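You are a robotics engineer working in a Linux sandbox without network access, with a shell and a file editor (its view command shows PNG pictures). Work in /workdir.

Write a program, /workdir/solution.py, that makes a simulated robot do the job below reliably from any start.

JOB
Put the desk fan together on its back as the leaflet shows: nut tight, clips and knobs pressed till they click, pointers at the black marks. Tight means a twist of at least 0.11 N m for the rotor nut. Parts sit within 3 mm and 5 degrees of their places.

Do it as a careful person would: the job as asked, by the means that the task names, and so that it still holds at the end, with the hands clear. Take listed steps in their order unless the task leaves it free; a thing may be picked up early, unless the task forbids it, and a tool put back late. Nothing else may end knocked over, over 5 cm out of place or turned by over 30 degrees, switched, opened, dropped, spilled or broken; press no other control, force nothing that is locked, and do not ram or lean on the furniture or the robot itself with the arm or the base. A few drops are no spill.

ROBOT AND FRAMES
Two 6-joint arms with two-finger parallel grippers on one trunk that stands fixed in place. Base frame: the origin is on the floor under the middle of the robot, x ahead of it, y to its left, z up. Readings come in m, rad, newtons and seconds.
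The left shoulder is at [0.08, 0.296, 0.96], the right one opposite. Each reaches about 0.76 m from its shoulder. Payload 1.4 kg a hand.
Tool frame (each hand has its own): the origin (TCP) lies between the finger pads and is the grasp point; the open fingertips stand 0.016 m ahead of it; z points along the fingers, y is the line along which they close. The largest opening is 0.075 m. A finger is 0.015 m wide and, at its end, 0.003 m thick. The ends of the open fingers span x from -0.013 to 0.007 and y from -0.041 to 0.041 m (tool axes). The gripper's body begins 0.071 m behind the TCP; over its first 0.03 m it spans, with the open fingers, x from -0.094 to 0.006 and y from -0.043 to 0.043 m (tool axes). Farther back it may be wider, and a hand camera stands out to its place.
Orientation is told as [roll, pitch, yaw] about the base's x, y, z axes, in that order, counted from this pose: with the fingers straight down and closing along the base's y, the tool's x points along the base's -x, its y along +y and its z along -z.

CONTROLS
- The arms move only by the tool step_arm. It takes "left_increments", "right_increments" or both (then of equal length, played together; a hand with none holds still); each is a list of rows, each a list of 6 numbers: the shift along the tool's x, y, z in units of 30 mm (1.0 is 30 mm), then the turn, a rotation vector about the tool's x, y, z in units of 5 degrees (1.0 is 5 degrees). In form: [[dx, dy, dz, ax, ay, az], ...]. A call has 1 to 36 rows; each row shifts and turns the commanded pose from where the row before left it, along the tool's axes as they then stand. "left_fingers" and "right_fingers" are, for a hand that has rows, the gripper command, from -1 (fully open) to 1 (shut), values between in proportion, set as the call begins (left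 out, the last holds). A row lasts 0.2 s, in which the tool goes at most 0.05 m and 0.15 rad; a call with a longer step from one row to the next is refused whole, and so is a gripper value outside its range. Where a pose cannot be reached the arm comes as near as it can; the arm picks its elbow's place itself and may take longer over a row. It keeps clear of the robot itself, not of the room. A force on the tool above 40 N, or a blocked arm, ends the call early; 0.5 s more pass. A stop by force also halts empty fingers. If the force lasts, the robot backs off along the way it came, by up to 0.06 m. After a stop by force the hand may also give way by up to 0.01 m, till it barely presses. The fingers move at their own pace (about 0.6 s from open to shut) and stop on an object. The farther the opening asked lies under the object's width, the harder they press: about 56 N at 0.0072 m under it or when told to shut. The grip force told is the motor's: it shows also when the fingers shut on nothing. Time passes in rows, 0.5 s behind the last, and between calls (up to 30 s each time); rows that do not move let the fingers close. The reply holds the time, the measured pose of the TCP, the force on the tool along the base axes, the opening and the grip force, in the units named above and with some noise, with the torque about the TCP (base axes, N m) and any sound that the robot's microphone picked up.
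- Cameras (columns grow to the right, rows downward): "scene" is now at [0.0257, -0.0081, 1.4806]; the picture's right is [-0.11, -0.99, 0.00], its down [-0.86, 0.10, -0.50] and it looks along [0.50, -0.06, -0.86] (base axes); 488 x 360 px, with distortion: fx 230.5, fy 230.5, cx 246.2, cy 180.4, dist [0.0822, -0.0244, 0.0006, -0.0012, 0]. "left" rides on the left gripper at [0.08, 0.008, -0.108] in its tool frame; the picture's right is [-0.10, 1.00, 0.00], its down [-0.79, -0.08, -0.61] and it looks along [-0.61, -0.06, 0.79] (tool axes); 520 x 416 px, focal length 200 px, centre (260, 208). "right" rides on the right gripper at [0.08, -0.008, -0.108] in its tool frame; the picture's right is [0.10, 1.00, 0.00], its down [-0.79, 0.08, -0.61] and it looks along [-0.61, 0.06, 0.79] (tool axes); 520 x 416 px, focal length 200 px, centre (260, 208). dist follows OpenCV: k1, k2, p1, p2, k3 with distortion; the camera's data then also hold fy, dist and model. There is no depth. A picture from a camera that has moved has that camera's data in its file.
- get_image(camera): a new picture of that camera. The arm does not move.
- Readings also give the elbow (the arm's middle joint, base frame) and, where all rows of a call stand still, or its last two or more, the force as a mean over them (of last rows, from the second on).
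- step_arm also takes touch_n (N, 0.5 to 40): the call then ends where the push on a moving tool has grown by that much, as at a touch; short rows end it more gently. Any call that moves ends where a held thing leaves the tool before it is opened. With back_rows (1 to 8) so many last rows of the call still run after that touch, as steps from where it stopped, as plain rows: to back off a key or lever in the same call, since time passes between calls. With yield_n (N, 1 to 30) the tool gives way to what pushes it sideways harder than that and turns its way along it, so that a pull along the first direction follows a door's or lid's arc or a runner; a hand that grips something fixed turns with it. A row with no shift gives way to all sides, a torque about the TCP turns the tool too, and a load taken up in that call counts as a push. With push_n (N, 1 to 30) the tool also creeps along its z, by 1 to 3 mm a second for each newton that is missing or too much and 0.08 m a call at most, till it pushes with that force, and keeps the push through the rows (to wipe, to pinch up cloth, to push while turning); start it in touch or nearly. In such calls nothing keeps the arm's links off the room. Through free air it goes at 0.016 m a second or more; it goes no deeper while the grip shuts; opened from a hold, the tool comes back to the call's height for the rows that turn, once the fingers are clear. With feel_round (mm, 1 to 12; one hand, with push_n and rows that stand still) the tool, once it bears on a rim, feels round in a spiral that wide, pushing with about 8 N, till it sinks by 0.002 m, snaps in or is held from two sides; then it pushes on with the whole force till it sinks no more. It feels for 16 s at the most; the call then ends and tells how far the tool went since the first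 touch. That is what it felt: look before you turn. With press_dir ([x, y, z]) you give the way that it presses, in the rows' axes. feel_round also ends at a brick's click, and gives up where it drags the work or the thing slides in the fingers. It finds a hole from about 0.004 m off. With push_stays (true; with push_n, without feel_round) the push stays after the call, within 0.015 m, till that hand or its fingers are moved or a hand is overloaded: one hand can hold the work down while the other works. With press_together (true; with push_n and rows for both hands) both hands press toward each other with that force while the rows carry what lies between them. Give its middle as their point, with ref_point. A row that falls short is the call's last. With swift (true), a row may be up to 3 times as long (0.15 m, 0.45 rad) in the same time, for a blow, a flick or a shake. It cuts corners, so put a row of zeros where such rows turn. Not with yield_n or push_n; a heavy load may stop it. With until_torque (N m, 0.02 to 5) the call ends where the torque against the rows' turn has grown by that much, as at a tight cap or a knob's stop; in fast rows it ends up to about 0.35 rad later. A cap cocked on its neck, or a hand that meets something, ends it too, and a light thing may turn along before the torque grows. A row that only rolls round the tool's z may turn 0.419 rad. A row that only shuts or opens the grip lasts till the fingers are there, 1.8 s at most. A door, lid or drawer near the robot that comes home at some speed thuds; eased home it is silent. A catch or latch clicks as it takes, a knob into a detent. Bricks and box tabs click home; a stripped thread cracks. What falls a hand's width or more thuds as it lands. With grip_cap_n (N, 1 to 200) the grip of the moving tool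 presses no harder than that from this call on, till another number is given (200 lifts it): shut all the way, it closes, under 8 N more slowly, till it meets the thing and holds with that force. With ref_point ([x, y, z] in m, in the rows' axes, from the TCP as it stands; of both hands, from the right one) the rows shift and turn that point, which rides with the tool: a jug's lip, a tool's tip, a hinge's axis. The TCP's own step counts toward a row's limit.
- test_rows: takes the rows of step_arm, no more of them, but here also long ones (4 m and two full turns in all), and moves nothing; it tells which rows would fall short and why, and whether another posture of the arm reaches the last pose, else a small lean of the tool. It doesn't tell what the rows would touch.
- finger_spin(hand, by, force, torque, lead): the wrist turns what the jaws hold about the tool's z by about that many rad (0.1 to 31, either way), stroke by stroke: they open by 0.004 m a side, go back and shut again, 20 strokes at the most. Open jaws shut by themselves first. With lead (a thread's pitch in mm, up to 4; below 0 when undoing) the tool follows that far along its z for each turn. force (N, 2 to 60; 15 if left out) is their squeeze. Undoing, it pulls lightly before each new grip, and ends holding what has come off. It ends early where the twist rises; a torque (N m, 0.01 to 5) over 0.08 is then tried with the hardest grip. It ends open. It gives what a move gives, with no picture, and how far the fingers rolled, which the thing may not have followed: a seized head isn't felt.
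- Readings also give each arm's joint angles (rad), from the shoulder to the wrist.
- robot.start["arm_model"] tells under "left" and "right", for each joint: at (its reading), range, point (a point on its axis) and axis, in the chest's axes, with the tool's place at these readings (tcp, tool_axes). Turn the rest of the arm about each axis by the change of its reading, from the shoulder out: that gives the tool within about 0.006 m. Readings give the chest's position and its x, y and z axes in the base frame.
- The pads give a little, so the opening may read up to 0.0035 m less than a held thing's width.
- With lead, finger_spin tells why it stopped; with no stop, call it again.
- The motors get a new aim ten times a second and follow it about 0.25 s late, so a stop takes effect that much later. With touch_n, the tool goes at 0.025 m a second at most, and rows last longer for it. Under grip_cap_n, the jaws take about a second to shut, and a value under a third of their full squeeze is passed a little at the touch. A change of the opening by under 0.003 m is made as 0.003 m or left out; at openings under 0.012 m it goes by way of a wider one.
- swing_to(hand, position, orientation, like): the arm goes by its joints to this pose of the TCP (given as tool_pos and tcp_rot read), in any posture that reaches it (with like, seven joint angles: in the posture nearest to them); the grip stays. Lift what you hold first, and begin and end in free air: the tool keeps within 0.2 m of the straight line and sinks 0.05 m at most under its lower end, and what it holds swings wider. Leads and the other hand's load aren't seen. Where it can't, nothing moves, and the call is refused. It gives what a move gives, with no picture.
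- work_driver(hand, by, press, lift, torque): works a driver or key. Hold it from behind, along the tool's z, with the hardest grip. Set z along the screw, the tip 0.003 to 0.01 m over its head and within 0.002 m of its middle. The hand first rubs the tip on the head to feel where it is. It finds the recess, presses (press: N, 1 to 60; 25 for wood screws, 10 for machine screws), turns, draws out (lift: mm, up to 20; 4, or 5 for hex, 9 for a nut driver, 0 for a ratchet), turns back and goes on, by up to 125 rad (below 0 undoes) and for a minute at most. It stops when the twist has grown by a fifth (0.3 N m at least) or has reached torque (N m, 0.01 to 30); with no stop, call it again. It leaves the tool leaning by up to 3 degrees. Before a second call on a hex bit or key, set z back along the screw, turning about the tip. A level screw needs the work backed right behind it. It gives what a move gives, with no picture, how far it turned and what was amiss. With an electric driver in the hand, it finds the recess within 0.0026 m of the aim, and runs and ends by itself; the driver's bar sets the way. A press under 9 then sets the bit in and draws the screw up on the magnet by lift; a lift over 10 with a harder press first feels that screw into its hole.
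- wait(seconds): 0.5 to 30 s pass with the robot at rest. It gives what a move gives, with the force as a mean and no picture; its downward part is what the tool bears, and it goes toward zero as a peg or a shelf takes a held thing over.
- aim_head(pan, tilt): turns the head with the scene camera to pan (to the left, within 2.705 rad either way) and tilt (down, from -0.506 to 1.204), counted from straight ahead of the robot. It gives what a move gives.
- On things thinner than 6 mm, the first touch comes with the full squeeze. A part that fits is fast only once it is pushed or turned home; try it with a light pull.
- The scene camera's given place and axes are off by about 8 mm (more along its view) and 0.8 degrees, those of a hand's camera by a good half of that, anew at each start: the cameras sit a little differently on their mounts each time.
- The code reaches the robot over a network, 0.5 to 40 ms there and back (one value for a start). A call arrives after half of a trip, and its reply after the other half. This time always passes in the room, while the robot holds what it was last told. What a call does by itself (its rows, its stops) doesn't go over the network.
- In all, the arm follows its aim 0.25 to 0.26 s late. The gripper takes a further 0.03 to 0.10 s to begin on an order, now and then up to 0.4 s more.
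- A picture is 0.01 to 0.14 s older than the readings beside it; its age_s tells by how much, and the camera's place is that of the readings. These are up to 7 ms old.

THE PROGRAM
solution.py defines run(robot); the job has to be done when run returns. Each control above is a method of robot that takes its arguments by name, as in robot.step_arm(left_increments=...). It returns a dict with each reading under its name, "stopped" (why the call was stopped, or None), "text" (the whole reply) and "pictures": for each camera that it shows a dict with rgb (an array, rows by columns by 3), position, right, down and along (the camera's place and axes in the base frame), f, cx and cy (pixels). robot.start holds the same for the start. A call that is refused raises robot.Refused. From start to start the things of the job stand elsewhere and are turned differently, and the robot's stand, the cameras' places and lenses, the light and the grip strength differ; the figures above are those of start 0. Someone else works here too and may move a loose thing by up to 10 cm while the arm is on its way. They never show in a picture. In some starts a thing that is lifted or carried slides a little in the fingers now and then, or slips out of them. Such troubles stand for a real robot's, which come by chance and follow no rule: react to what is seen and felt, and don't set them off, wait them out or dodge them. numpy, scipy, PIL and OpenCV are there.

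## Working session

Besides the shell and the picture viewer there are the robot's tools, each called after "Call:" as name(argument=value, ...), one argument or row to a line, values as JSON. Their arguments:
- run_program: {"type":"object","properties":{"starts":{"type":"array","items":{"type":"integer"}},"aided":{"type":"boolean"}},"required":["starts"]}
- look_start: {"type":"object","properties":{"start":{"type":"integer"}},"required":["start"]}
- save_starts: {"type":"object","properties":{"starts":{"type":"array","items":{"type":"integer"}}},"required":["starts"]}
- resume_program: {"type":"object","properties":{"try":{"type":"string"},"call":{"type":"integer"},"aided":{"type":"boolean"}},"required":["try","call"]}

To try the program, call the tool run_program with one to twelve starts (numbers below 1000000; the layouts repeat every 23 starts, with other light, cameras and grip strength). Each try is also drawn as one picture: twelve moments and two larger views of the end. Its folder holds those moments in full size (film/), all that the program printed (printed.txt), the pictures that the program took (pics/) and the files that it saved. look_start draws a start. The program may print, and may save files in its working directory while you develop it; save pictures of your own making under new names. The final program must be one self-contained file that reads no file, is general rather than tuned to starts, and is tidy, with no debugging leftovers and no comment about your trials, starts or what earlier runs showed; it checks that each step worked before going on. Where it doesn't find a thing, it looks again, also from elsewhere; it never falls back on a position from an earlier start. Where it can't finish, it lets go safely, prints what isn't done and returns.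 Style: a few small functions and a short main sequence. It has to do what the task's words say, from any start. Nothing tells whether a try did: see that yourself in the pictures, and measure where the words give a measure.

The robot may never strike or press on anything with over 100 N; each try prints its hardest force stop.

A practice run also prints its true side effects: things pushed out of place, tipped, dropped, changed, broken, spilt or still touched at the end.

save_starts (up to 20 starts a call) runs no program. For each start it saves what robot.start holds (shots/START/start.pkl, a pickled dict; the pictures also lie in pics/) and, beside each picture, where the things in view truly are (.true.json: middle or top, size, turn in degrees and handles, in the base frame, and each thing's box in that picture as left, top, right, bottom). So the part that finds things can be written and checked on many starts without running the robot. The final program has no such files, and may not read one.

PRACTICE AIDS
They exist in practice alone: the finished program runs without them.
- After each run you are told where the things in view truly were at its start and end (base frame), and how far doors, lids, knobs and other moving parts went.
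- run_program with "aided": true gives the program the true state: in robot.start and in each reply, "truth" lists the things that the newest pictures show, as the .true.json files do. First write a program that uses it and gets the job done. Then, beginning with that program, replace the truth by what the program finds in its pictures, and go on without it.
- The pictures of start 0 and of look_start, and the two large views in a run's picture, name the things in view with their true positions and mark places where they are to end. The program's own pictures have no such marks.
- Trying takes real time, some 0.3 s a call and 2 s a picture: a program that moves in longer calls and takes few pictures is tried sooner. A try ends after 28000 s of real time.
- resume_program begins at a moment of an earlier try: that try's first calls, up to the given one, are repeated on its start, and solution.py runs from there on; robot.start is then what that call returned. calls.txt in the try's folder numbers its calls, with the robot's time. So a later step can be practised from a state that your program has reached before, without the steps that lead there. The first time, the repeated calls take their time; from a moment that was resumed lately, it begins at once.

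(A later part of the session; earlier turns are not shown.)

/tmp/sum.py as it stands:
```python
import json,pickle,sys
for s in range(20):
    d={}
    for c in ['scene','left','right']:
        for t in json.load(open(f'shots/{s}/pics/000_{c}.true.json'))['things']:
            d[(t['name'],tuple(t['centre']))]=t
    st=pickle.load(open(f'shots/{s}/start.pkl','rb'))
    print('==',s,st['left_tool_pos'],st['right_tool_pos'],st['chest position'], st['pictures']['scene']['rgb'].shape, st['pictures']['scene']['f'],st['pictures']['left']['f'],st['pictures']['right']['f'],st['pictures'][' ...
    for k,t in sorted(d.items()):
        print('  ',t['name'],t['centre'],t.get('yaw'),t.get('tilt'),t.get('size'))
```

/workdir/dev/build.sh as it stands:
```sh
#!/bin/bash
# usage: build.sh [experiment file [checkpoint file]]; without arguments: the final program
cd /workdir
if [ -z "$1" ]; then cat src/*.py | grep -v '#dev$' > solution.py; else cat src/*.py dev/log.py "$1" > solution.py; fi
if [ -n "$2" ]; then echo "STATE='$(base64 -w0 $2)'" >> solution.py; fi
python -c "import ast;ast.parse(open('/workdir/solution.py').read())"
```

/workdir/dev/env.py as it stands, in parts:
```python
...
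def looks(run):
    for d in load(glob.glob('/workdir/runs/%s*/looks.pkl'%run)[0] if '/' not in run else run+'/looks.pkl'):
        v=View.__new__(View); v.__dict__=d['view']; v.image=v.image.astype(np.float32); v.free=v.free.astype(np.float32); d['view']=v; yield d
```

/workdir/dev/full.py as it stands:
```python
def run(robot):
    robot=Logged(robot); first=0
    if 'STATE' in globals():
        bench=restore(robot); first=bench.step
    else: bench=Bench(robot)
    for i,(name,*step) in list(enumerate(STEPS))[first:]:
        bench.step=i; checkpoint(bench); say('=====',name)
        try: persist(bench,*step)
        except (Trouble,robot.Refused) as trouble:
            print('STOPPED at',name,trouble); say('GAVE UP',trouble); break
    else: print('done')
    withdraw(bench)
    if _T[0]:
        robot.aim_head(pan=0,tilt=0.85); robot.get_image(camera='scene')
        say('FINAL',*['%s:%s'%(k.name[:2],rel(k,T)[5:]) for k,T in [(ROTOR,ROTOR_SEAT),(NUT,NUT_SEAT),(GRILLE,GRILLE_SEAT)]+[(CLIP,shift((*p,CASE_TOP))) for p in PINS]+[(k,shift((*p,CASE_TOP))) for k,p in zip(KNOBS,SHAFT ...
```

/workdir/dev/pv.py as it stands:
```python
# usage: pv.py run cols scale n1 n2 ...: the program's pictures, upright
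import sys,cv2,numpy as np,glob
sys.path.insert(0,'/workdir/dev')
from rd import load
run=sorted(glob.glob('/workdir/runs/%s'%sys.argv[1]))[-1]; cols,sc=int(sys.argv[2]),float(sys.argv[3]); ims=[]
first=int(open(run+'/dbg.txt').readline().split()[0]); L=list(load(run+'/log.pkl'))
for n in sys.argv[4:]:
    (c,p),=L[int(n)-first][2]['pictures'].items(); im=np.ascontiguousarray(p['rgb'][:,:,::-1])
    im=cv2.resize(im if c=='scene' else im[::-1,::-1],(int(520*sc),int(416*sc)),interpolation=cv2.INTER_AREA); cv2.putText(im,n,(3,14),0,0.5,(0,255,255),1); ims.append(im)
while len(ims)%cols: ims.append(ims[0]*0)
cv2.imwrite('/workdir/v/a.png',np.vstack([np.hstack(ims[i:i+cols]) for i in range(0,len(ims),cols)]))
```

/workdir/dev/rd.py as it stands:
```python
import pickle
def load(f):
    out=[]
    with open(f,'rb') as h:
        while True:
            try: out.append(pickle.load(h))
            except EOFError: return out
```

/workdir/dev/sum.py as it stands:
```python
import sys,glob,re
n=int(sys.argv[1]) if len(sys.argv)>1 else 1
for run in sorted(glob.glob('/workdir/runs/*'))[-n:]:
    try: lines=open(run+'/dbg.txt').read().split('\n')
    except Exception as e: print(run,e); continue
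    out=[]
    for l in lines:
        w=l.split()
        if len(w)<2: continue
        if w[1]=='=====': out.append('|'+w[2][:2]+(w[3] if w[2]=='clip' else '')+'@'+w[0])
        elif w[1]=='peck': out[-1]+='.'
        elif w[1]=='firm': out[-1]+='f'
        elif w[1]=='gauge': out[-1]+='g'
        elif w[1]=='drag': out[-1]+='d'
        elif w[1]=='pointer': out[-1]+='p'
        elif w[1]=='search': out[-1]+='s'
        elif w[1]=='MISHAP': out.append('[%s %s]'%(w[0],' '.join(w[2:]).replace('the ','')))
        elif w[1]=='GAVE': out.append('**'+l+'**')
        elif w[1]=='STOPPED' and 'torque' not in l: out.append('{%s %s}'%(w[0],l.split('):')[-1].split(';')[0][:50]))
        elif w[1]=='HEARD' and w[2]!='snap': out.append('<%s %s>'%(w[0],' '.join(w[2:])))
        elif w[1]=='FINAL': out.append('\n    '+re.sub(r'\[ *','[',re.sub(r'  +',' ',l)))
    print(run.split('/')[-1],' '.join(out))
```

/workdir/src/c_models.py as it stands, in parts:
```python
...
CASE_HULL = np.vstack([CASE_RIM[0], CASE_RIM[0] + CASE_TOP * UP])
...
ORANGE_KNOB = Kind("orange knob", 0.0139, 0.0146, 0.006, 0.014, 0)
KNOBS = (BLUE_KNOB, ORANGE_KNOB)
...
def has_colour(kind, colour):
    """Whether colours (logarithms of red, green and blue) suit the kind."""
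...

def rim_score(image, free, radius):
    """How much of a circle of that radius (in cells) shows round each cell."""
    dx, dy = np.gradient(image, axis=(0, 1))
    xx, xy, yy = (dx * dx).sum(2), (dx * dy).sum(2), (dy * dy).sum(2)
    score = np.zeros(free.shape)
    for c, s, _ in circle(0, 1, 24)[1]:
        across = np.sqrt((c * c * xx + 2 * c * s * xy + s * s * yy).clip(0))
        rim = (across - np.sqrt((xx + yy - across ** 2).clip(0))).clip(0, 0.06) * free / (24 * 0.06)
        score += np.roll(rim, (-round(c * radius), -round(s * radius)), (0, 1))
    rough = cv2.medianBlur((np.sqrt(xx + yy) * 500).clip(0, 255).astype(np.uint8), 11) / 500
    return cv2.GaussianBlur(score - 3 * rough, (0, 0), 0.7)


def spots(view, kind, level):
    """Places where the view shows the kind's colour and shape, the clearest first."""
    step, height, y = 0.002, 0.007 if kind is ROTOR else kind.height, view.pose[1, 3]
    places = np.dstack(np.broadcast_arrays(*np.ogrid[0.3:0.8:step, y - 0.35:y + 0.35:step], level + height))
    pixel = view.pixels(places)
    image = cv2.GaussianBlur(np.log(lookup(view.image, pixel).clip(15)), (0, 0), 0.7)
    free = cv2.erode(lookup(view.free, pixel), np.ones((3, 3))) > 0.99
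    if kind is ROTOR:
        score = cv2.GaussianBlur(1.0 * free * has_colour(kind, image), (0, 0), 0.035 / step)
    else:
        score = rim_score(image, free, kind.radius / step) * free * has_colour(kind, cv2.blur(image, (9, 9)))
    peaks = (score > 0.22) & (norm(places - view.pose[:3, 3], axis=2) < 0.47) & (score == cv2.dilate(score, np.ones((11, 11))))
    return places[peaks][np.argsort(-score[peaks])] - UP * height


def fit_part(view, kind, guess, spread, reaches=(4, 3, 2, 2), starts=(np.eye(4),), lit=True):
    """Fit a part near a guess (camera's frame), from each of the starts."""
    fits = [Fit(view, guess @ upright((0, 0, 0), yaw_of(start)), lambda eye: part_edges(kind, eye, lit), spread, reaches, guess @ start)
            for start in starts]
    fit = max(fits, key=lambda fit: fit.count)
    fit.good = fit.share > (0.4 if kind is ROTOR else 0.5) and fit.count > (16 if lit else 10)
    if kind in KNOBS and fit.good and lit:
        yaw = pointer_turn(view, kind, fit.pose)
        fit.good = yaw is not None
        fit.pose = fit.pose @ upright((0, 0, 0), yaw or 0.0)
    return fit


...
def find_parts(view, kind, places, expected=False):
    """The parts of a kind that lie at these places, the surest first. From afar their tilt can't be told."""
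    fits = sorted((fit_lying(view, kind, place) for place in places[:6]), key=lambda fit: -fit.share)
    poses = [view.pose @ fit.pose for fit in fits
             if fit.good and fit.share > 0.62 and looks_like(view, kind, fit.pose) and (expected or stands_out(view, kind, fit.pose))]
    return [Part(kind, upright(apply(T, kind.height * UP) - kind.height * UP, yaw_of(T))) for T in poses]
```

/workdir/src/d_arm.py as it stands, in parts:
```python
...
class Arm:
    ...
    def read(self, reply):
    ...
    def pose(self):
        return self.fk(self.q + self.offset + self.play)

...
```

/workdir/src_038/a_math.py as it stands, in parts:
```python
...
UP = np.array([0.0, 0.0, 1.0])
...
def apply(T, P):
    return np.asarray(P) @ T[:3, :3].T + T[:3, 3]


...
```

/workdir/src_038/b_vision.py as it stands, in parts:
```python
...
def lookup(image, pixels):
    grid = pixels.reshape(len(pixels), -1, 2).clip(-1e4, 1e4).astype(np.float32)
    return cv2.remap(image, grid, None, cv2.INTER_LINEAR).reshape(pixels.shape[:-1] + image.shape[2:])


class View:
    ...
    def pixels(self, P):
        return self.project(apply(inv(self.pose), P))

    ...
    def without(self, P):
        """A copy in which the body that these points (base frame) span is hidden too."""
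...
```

Call:
resume_program(
  try="038_start31",
  call=304,
  aided=true,
)

```text
start 31: the program ran to its end; ended at 802 s after 174 calls; force stops 0; side effects: none; picture: runs/039_start31/film.png
truly, at the start (base frame, m): fan rotor middle [0.649, 0.161, 0.76], turned -90.0 degrees; front grille middle [0.645, -0.27, 0.758], turned -90.0 degrees; rotor nut middle [0.535, 0.1, 0.755], turned 180.0 degrees; grille clip middle [0.51, -0.2, 0.754], turned 180.0 degrees; grille clip middle [0.495, -0.265, 0.754], turned 180.0 degrees; grille clip middle [0.576, -0.44, 0.746], turned 76.0 degrees; grille clip middle [0.49, 0.16, 0.754], turned 180.0 degrees; speed knob middle [0.53, 0.234, 0.756], turned 91.0 degrees; timer knob middle [0.475, 0.225, 0.756], turned -55.0 degrees; room door lever middle [0.338, -0.734, 1.021], turned to -0.0 degrees (shut 0.0, open 40.0); yellow t-shirt middle [0.593, 0.41, 0.792], its own corners (two of the hem, then the upper outer ends) [[0.704, 0.435, 0.795], [0.701, 0.36, 0.789], [0.621, 0.343, 0.791], [0.624, 0.473, 0.792]], the middle of its top edge [0.705, 0.412, 0.791], 27% lying open
truly, at the end (base frame, m): fan rotor middle [0.526, -0.043, 0.782], turned 4.0 degrees; front grille middle [0.522, -0.043, 0.82], turned -57.0 degrees; rotor nut middle [0.522, -0.042, 0.802], turned -103.0 degrees; grille clip middle [0.449, 0.024, 0.822], turned -148.0 degrees; grille clip middle [0.455, -0.116, 0.822], turned -162.0 degrees; grille clip middle [0.595, -0.109, 0.822], turned 109.0 degrees; grille clip middle [0.589, 0.031, 0.822], turned 166.0 degrees; speed knob middle [0.471, 0.077, 0.824], turned 3.0 degrees; timer knob middle [0.561, 0.081, 0.824], turned 3.0 degrees; yellow t-shirt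 middle [0.593, 0.41, 0.792], its own corners (two of the hem, then the upper outer ends) [[0.704, 0.435, 0.795], [0.701, 0.36, 0.789], [0.621, 0.343, 0.791], [0.624, 0.473, 0.792]], the middle of its top edge [0.705, 0.412, 0.791], 27% lying open; folded t-shirt middle [0.613, 0.402, 0.771], turned -89.0 degrees; folded t-shirt middle [0.611, 0.405, 0.75], turned -91.0 degrees
truly, parts that move: room door lever turns from 0 (shut) to 40 (open) degrees: -0 at the start, -0 to -0 on the way, -0 at the end
done
```

```bash
cd /workdir && python dev/sum.py 1; cat runs/039_start31/dbg.txt | cut -c1-170
```

```text
039_start31 |cl1@304.f |cl2@329. |cl3@358. |cl4@381. |bl@406. |bl@432p |or@434. |or@461pp 
    478 FINAL ro: nu: gr: cl: cl: cl: cl: bl: or:
304 ===== clip 1
309   above 2 1
310 pick clip left 2.25 [492.4 158.5 743.9   0.    0.    0. ] [ 0. 36.]
312   refit True 57 0.88 [-2.6  1.6  1.5 -0.1  0.1 -0. ]
314   gap 0.0297 [-0.2  0.3  1.9] [0.3 0.7 0.1]
317   hold False True 37 37 0.97 [ 1.2 -0.4  0.6  0.   0.2 -0. ]
319   hold False True 32 32 0.84 [-0.1 -0.1  0.1 -0.   0.1  0. ]
321   hover [1.  0.1 9.5]
324   peck 0 [-0.9 -1.2 -2.6] [-1.3  1.3  5. ] TRUE [ 1  1 -1] t1 y165
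325 HEARD snap
326   firm 0 [-0.9 -1.1 -8.3] [ 1.3  0.4 10. ] TRUE [ 1 -1 -8] t0 y164
326   pressed snap [ 1.3  0.4 10. ]
329 ===== clip 2
334   above 2 1
335 pick clip right 0.54 [ 492.  -265.8  747.3    0.     0.    -0. ] [0. 4.]
337   refit True 55 0.86 [-0.7 -2.8 -2.2 -0.   0.1  0. ]
339   gap 0.0294 [-1.1 -0.6  1.8] [-0.2 -0.2 -0.1]
342   hold False True 23 22 0.77 [ 0.8  0.1  0.3 -0.   0.   0. ]
344   hold False True 27 27 0.9 [ 0.   0.1  0.  -0.  -0.   0. ]
346   hover [-1.9 -0.9 11.4]
348   hover [-2.3  0.5 11.4]
350   hover [-2.1 -0.9  9.9]
353   peck 0 [-0.4 -0.2 -5.8] [-3.7 -1.   5. ] TRUE [ 0 -1 -7] t1 y-164
355 HEARD snap
355   pressed snap [ 2.4  1.1 18.6]
358 ===== clip 3
361   above 1 1
362 pick clip right 1.61 [ 572.  -447.4  738.4    0.     0.     0. ] [ 0. 28.]
364   refit True 46 0.71 [-0.4  0.4 -0.8 -0.   0.1 -0. ]
366   gap 0.0297 [-2.1  0.1  1.7] [-0.2 -1.2 -1.1]
369   hold False True 33 34 0.97 [ 0.2  0.   0.3  0.  -0.  -0. ]
371   hold False True 34 34 1.0 [-0.1  0.   0.1  0.   0.  -0. ]
373   hover [ 0.5 -0.5 10.9]
376   peck 0 [ 0.1  0.5 -6.4] [5.3 2.  6.8] TRUE [ 0  0 -7] t1 y106
378 HEARD snap
378   pressed snap [ 1.3  0.5 19.1]
381 ===== clip 4
384   above 3 1
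385 pick clip right 0.85 [ 509.9 -202.6  746.1    0.     0.    -0. ] [ 0. 16.]
387   refit True 57 0.89 [-1.4 -0.1  0.8 -0.  -0.   0. ]
389   gap 0.0297 [2.9 0.9 4.1] [ 0.8 -0.9 -0.3]
392   hold False True 30 30 0.94 [ 0.4  0.   0.3  0.  -0.  -0. ]
394   hold False True 30 31 0.94 [ 0.1 -0.  -0.   0.  -0.1 -0. ]
396   hover [-0.6 -1.9  9.6]
398   hover [-0.4 -0.8  9.9]
401   peck 0 [-0.2  0.4 -6.3] [1.3 0.6 4.9] TRUE [-1 -1 -7] t1 y-151
403 HEARD snap
403   pressed snap [-1.7 -1.9 17.8]
406 ===== blue knob
411   above 1 1
412 pick blue knob left 0.46 [ 531.1  234.6  741.8   -0.    -0.  -178.8] [36.  8.]
414   refit True 51 0.8 [-2.5  3.   0.1  0.1 -0.1 -1.6]
416   gap 0.0266 [-2.  -0.5  2.1] [-0.4 -0.7  0.6]
419   hold False True 20 21 0.67 [ 0.6 -0.2 -0.2  0.   0.  -0. ]
421   hold False True 21 21 0.72 [ 0.2 -0.1  0.   0.   0.  -0. ]
423   hover [-0.2 -1.4 13.5]
425   hover [-0.  -0.8 13.6]
428   peck 0 [-0.9 -0.9 -3.5] [-1.5  0.8  4.3] TRUE [ 0  0 -2] t0 y1
429 HEARD snap
429   pressed snap [-1.2  0.3 10.4]
432 ===== blue pointer
434   examine True 47 0.73 [-0.2 -0.1 -0.1 -0.  -0.   0.1] TRUE [-1  0  0] t0 y1
434   pointer 0.3
434 ===== orange knob
437   above 0 0
438 pick orange knob left 1.17 [471.7 225.6 745.7   0.2   0.   35.1] [-36.  24.]
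440   refit True 50 0.78 [ 1.7 -2.3 -2.  -0.2 -0.1 -3.2]
442   gap 0.0266 [-2.5  1.4  1.8] [-0.3 -0.3 -0.9]
445   hold False True 32 33 1.0 [ 0.8 -0.2  0.7  0.   0.1 -0. ]
447   hold False True 28 29 0.88 [-0.  -0.1 -0.1  0.  -0.1 -0. ]
449   hover [-0.2 -1.3 12.9]
451   hover [ 0.1 -1.6 12.8]
453   hover [-0.9 -1.7 10.4]
456   peck 0 [-0.5 -0.9 -7.2] [ 3.3 -1.4  3.2] TRUE [-1  0 -6] t1 y-13
458 HEARD snap
458   pressed snap [ 3.5 -1.5 18.5]
461 ===== orange pointer
463   examine True 52 0.8 [ -0.1  -0.    0.6  -0.   -0.  -13.1] TRUE [-1  0  0] t0 y-13
463   pointer -12.8
474   examine True 53 0.82 [-0.3  0.   0.6 -0.  -0.  -0.4] TRUE [-1  0  0] t0 y0
474   pointer -0.1
478 FINAL ro: nu: gr: cl: cl: cl: cl: bl: or:
```

```bash
cd /workdir && python dev/pv.py 039_start31 3 0.8 309 334 361 384 411 437
```

```text
(no output)
```

View /workdir/v/a.png

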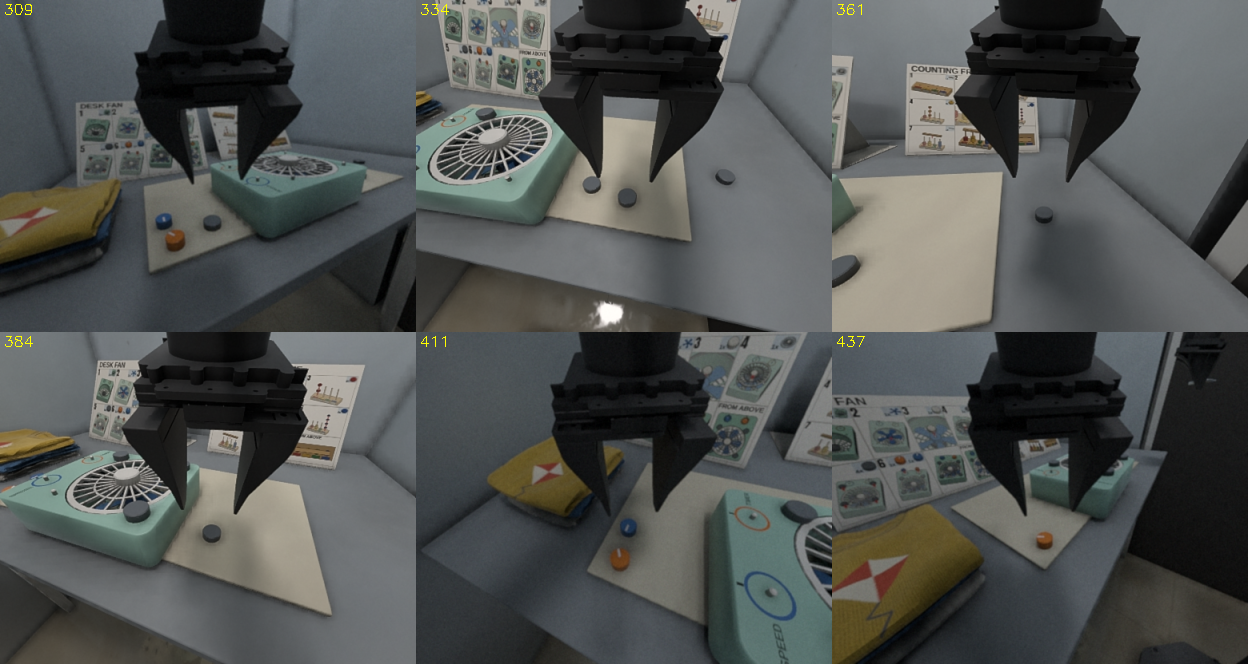

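```bash
cd /workdir && cat > /tmp/sp.py <<'EOF'
exec(open('/workdir/dev/env.py').read())
for d in looks('039_start31'):
    if d['n']!=437: continue
    view=d['view']; kind=ORANGE_KNOB; level=0.7457
    step, height, y = 0.002, kind.height, view.pose[1, 3]
    places = np.dstack(np.broadcast_arrays(*np.ogrid[0.3:0.8:step, y - 0.35:y + 0.35:step], level + height))
    pixel = view.pixels(places)
    image = cv2.GaussianBlur(np.log(lookup(view.image, pixel).clip(15)), (0, 0), 0.7)
    free = cv2.erode(lookup(view.free, pixel), np.ones((3, 3))) > 0.99
    s=rim_score(image, free, kind.radius / step); c=has_colour(kind, cv2.blur(image, (9, 9)))
    near=norm(places[...,:2]-[0.4717,0.2256],axis=2)<0.03
    i,j=np.unravel_index((s*near*c).argmax(),s.shape); print(s[i,j],places[i,j],c[i,j],(c*near).sum())
    dx, dy = np.gradient(image, axis=(0, 1)); r=cv2.medianBlur((np.sqrt((dx*dx+dy*dy).sum(2)) * 500).clip(0, 255).astype(np.uint8), 11) / 500; print(r[i,j])
    print(find_parts(view,kind,[places[i,j]-UP*height],True))
EOF
python /tmp/sp.py
```

```text
0.1817397373744435 [0.474  0.2271 0.7603] True 161
0.21
[Part(kind=Kind(name='orange knob', radius=0.0139, height=0.0146, grip=0.006, extent=0.014, period=0), pose=array([[ 0.8533, -0.5214,  0.    ,  0.475 ],
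       [ 0.5214,  0.8533,  0.    ,  0.2249],
       [ 0.    ,  0.    ,  1.    ,  0.7433],
       [ 0.    ,  0.    ,  0.    ,  1.    ]]))]
```

```bash
cd /workdir && cat > /tmp/sp2.py <<'EOF'
exec(open('/workdir/dev/env.py').read())
import inspect
src=open('/workdir/src/c_models.py').read()
a=src.index('def rim_score'); b=src.index('def fit_part')
res={}
NAMES={'blue knob':'speed knob','orange knob':'timer knob'}
for run in sorted(glob.glob('/workdir/runs/03[78]*')):
    for d in looks(run):
        if d['kind'] or d['tool'][2,3]<0.87 or (d['n']>22 and d['n']%3): continue
        v=d['view'].without(apply(d['case'],CASE_HULL))
        for thr in (0.22,0.0):
            exec(src[a:b].replace('score > 0.22','score > %f'%thr))
            for kind in KNOBS:
                S=spots(v,kind,d['case'][2,3]); P=find_parts(v,kind,S)
                T=[x['centre'] for x in d['truth'] or [] if x['name']==NAMES[kind.name]]
                good=[p for p in P if T and norm(p.pose[:2,3]-T[0][:2])<0.035]
                r=res.setdefault((thr,kind.name),[0,0,0]); r[0]+=len(S); r[1]+=bool(good); r[2]+=len(P)-len(good)
                if len(P)>len(good): print(thr,run[-11:],d['n'],kind.name,[p.pose[:3,3] for p in P],T)
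print(res)
EOF
time python /tmp/sp2.py
```

```text
0.22 037_start10 21 blue knob [array([0.5332, 0.2954, 0.7485]), array([0.6112, 0.2885, 0.7501])] [[0.535, 0.275, 0.756]]
0.0 037_start10 21 blue knob [array([0.5332, 0.2954, 0.7485]), array([0.6112, 0.2885, 0.7501])] [[0.535, 0.275, 0.756]]
0.22 037_start16 36 blue knob [array([0.6469, 0.1834, 0.7464])] [[0.535, 0.225, 0.756]]
0.0 037_start16 36 blue knob [array([0.6469, 0.1834, 0.7464])] [[0.535, 0.225, 0.756]]
0.22 038_start10 17 blue knob [array([0.5372, 0.2886, 0.7512]), array([0.6214, 0.2849, 0.7512])] [[0.535, 0.275, 0.756]]
0.0 038_start10 17 blue knob [array([0.5372, 0.2886, 0.7512]), array([0.6214, 0.2849, 0.7512])] [[0.535, 0.275, 0.756]]
0.22 038_start25 17 blue knob [array([0.5327, 0.2762, 0.7441]), array([0.6161, 0.2696, 0.7424])] [[0.535, 0.275, 0.756]]
0.0 038_start25 17 blue knob [array([0.5327, 0.2762, 0.7441]), array([0.6161, 0.2696, 0.7424])] [[0.535, 0.275, 0.756]]
0.22 038_start30 36 blue knob [array([0.5868, 0.1484, 0.7439])] [[0.535, 0.225, 0.756]]
0.0 038_start30 36 blue knob [array([0.5868, 0.1484, 0.7439])] [[0.535, 0.225, 0.756]]
0.0 038_start31 36 blue knob [array([0.6319, 0.196 , 0.7413])] [[0.53, 0.234, 0.756]]
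{(0.22, 'blue knob'): [626, 61, 5], (0.22, 'orange knob'): [144, 55, 0], (0.0, 'blue knob'): [651, 63, 6], (0.0, 'orange knob'): [221, 56, 0]}
real	5m1.625s
user	4m50.383s
sys	0m9.738s
```

```bash
cd /workdir && dev/build.sh dev/full.py
```

```text
(no output)
```

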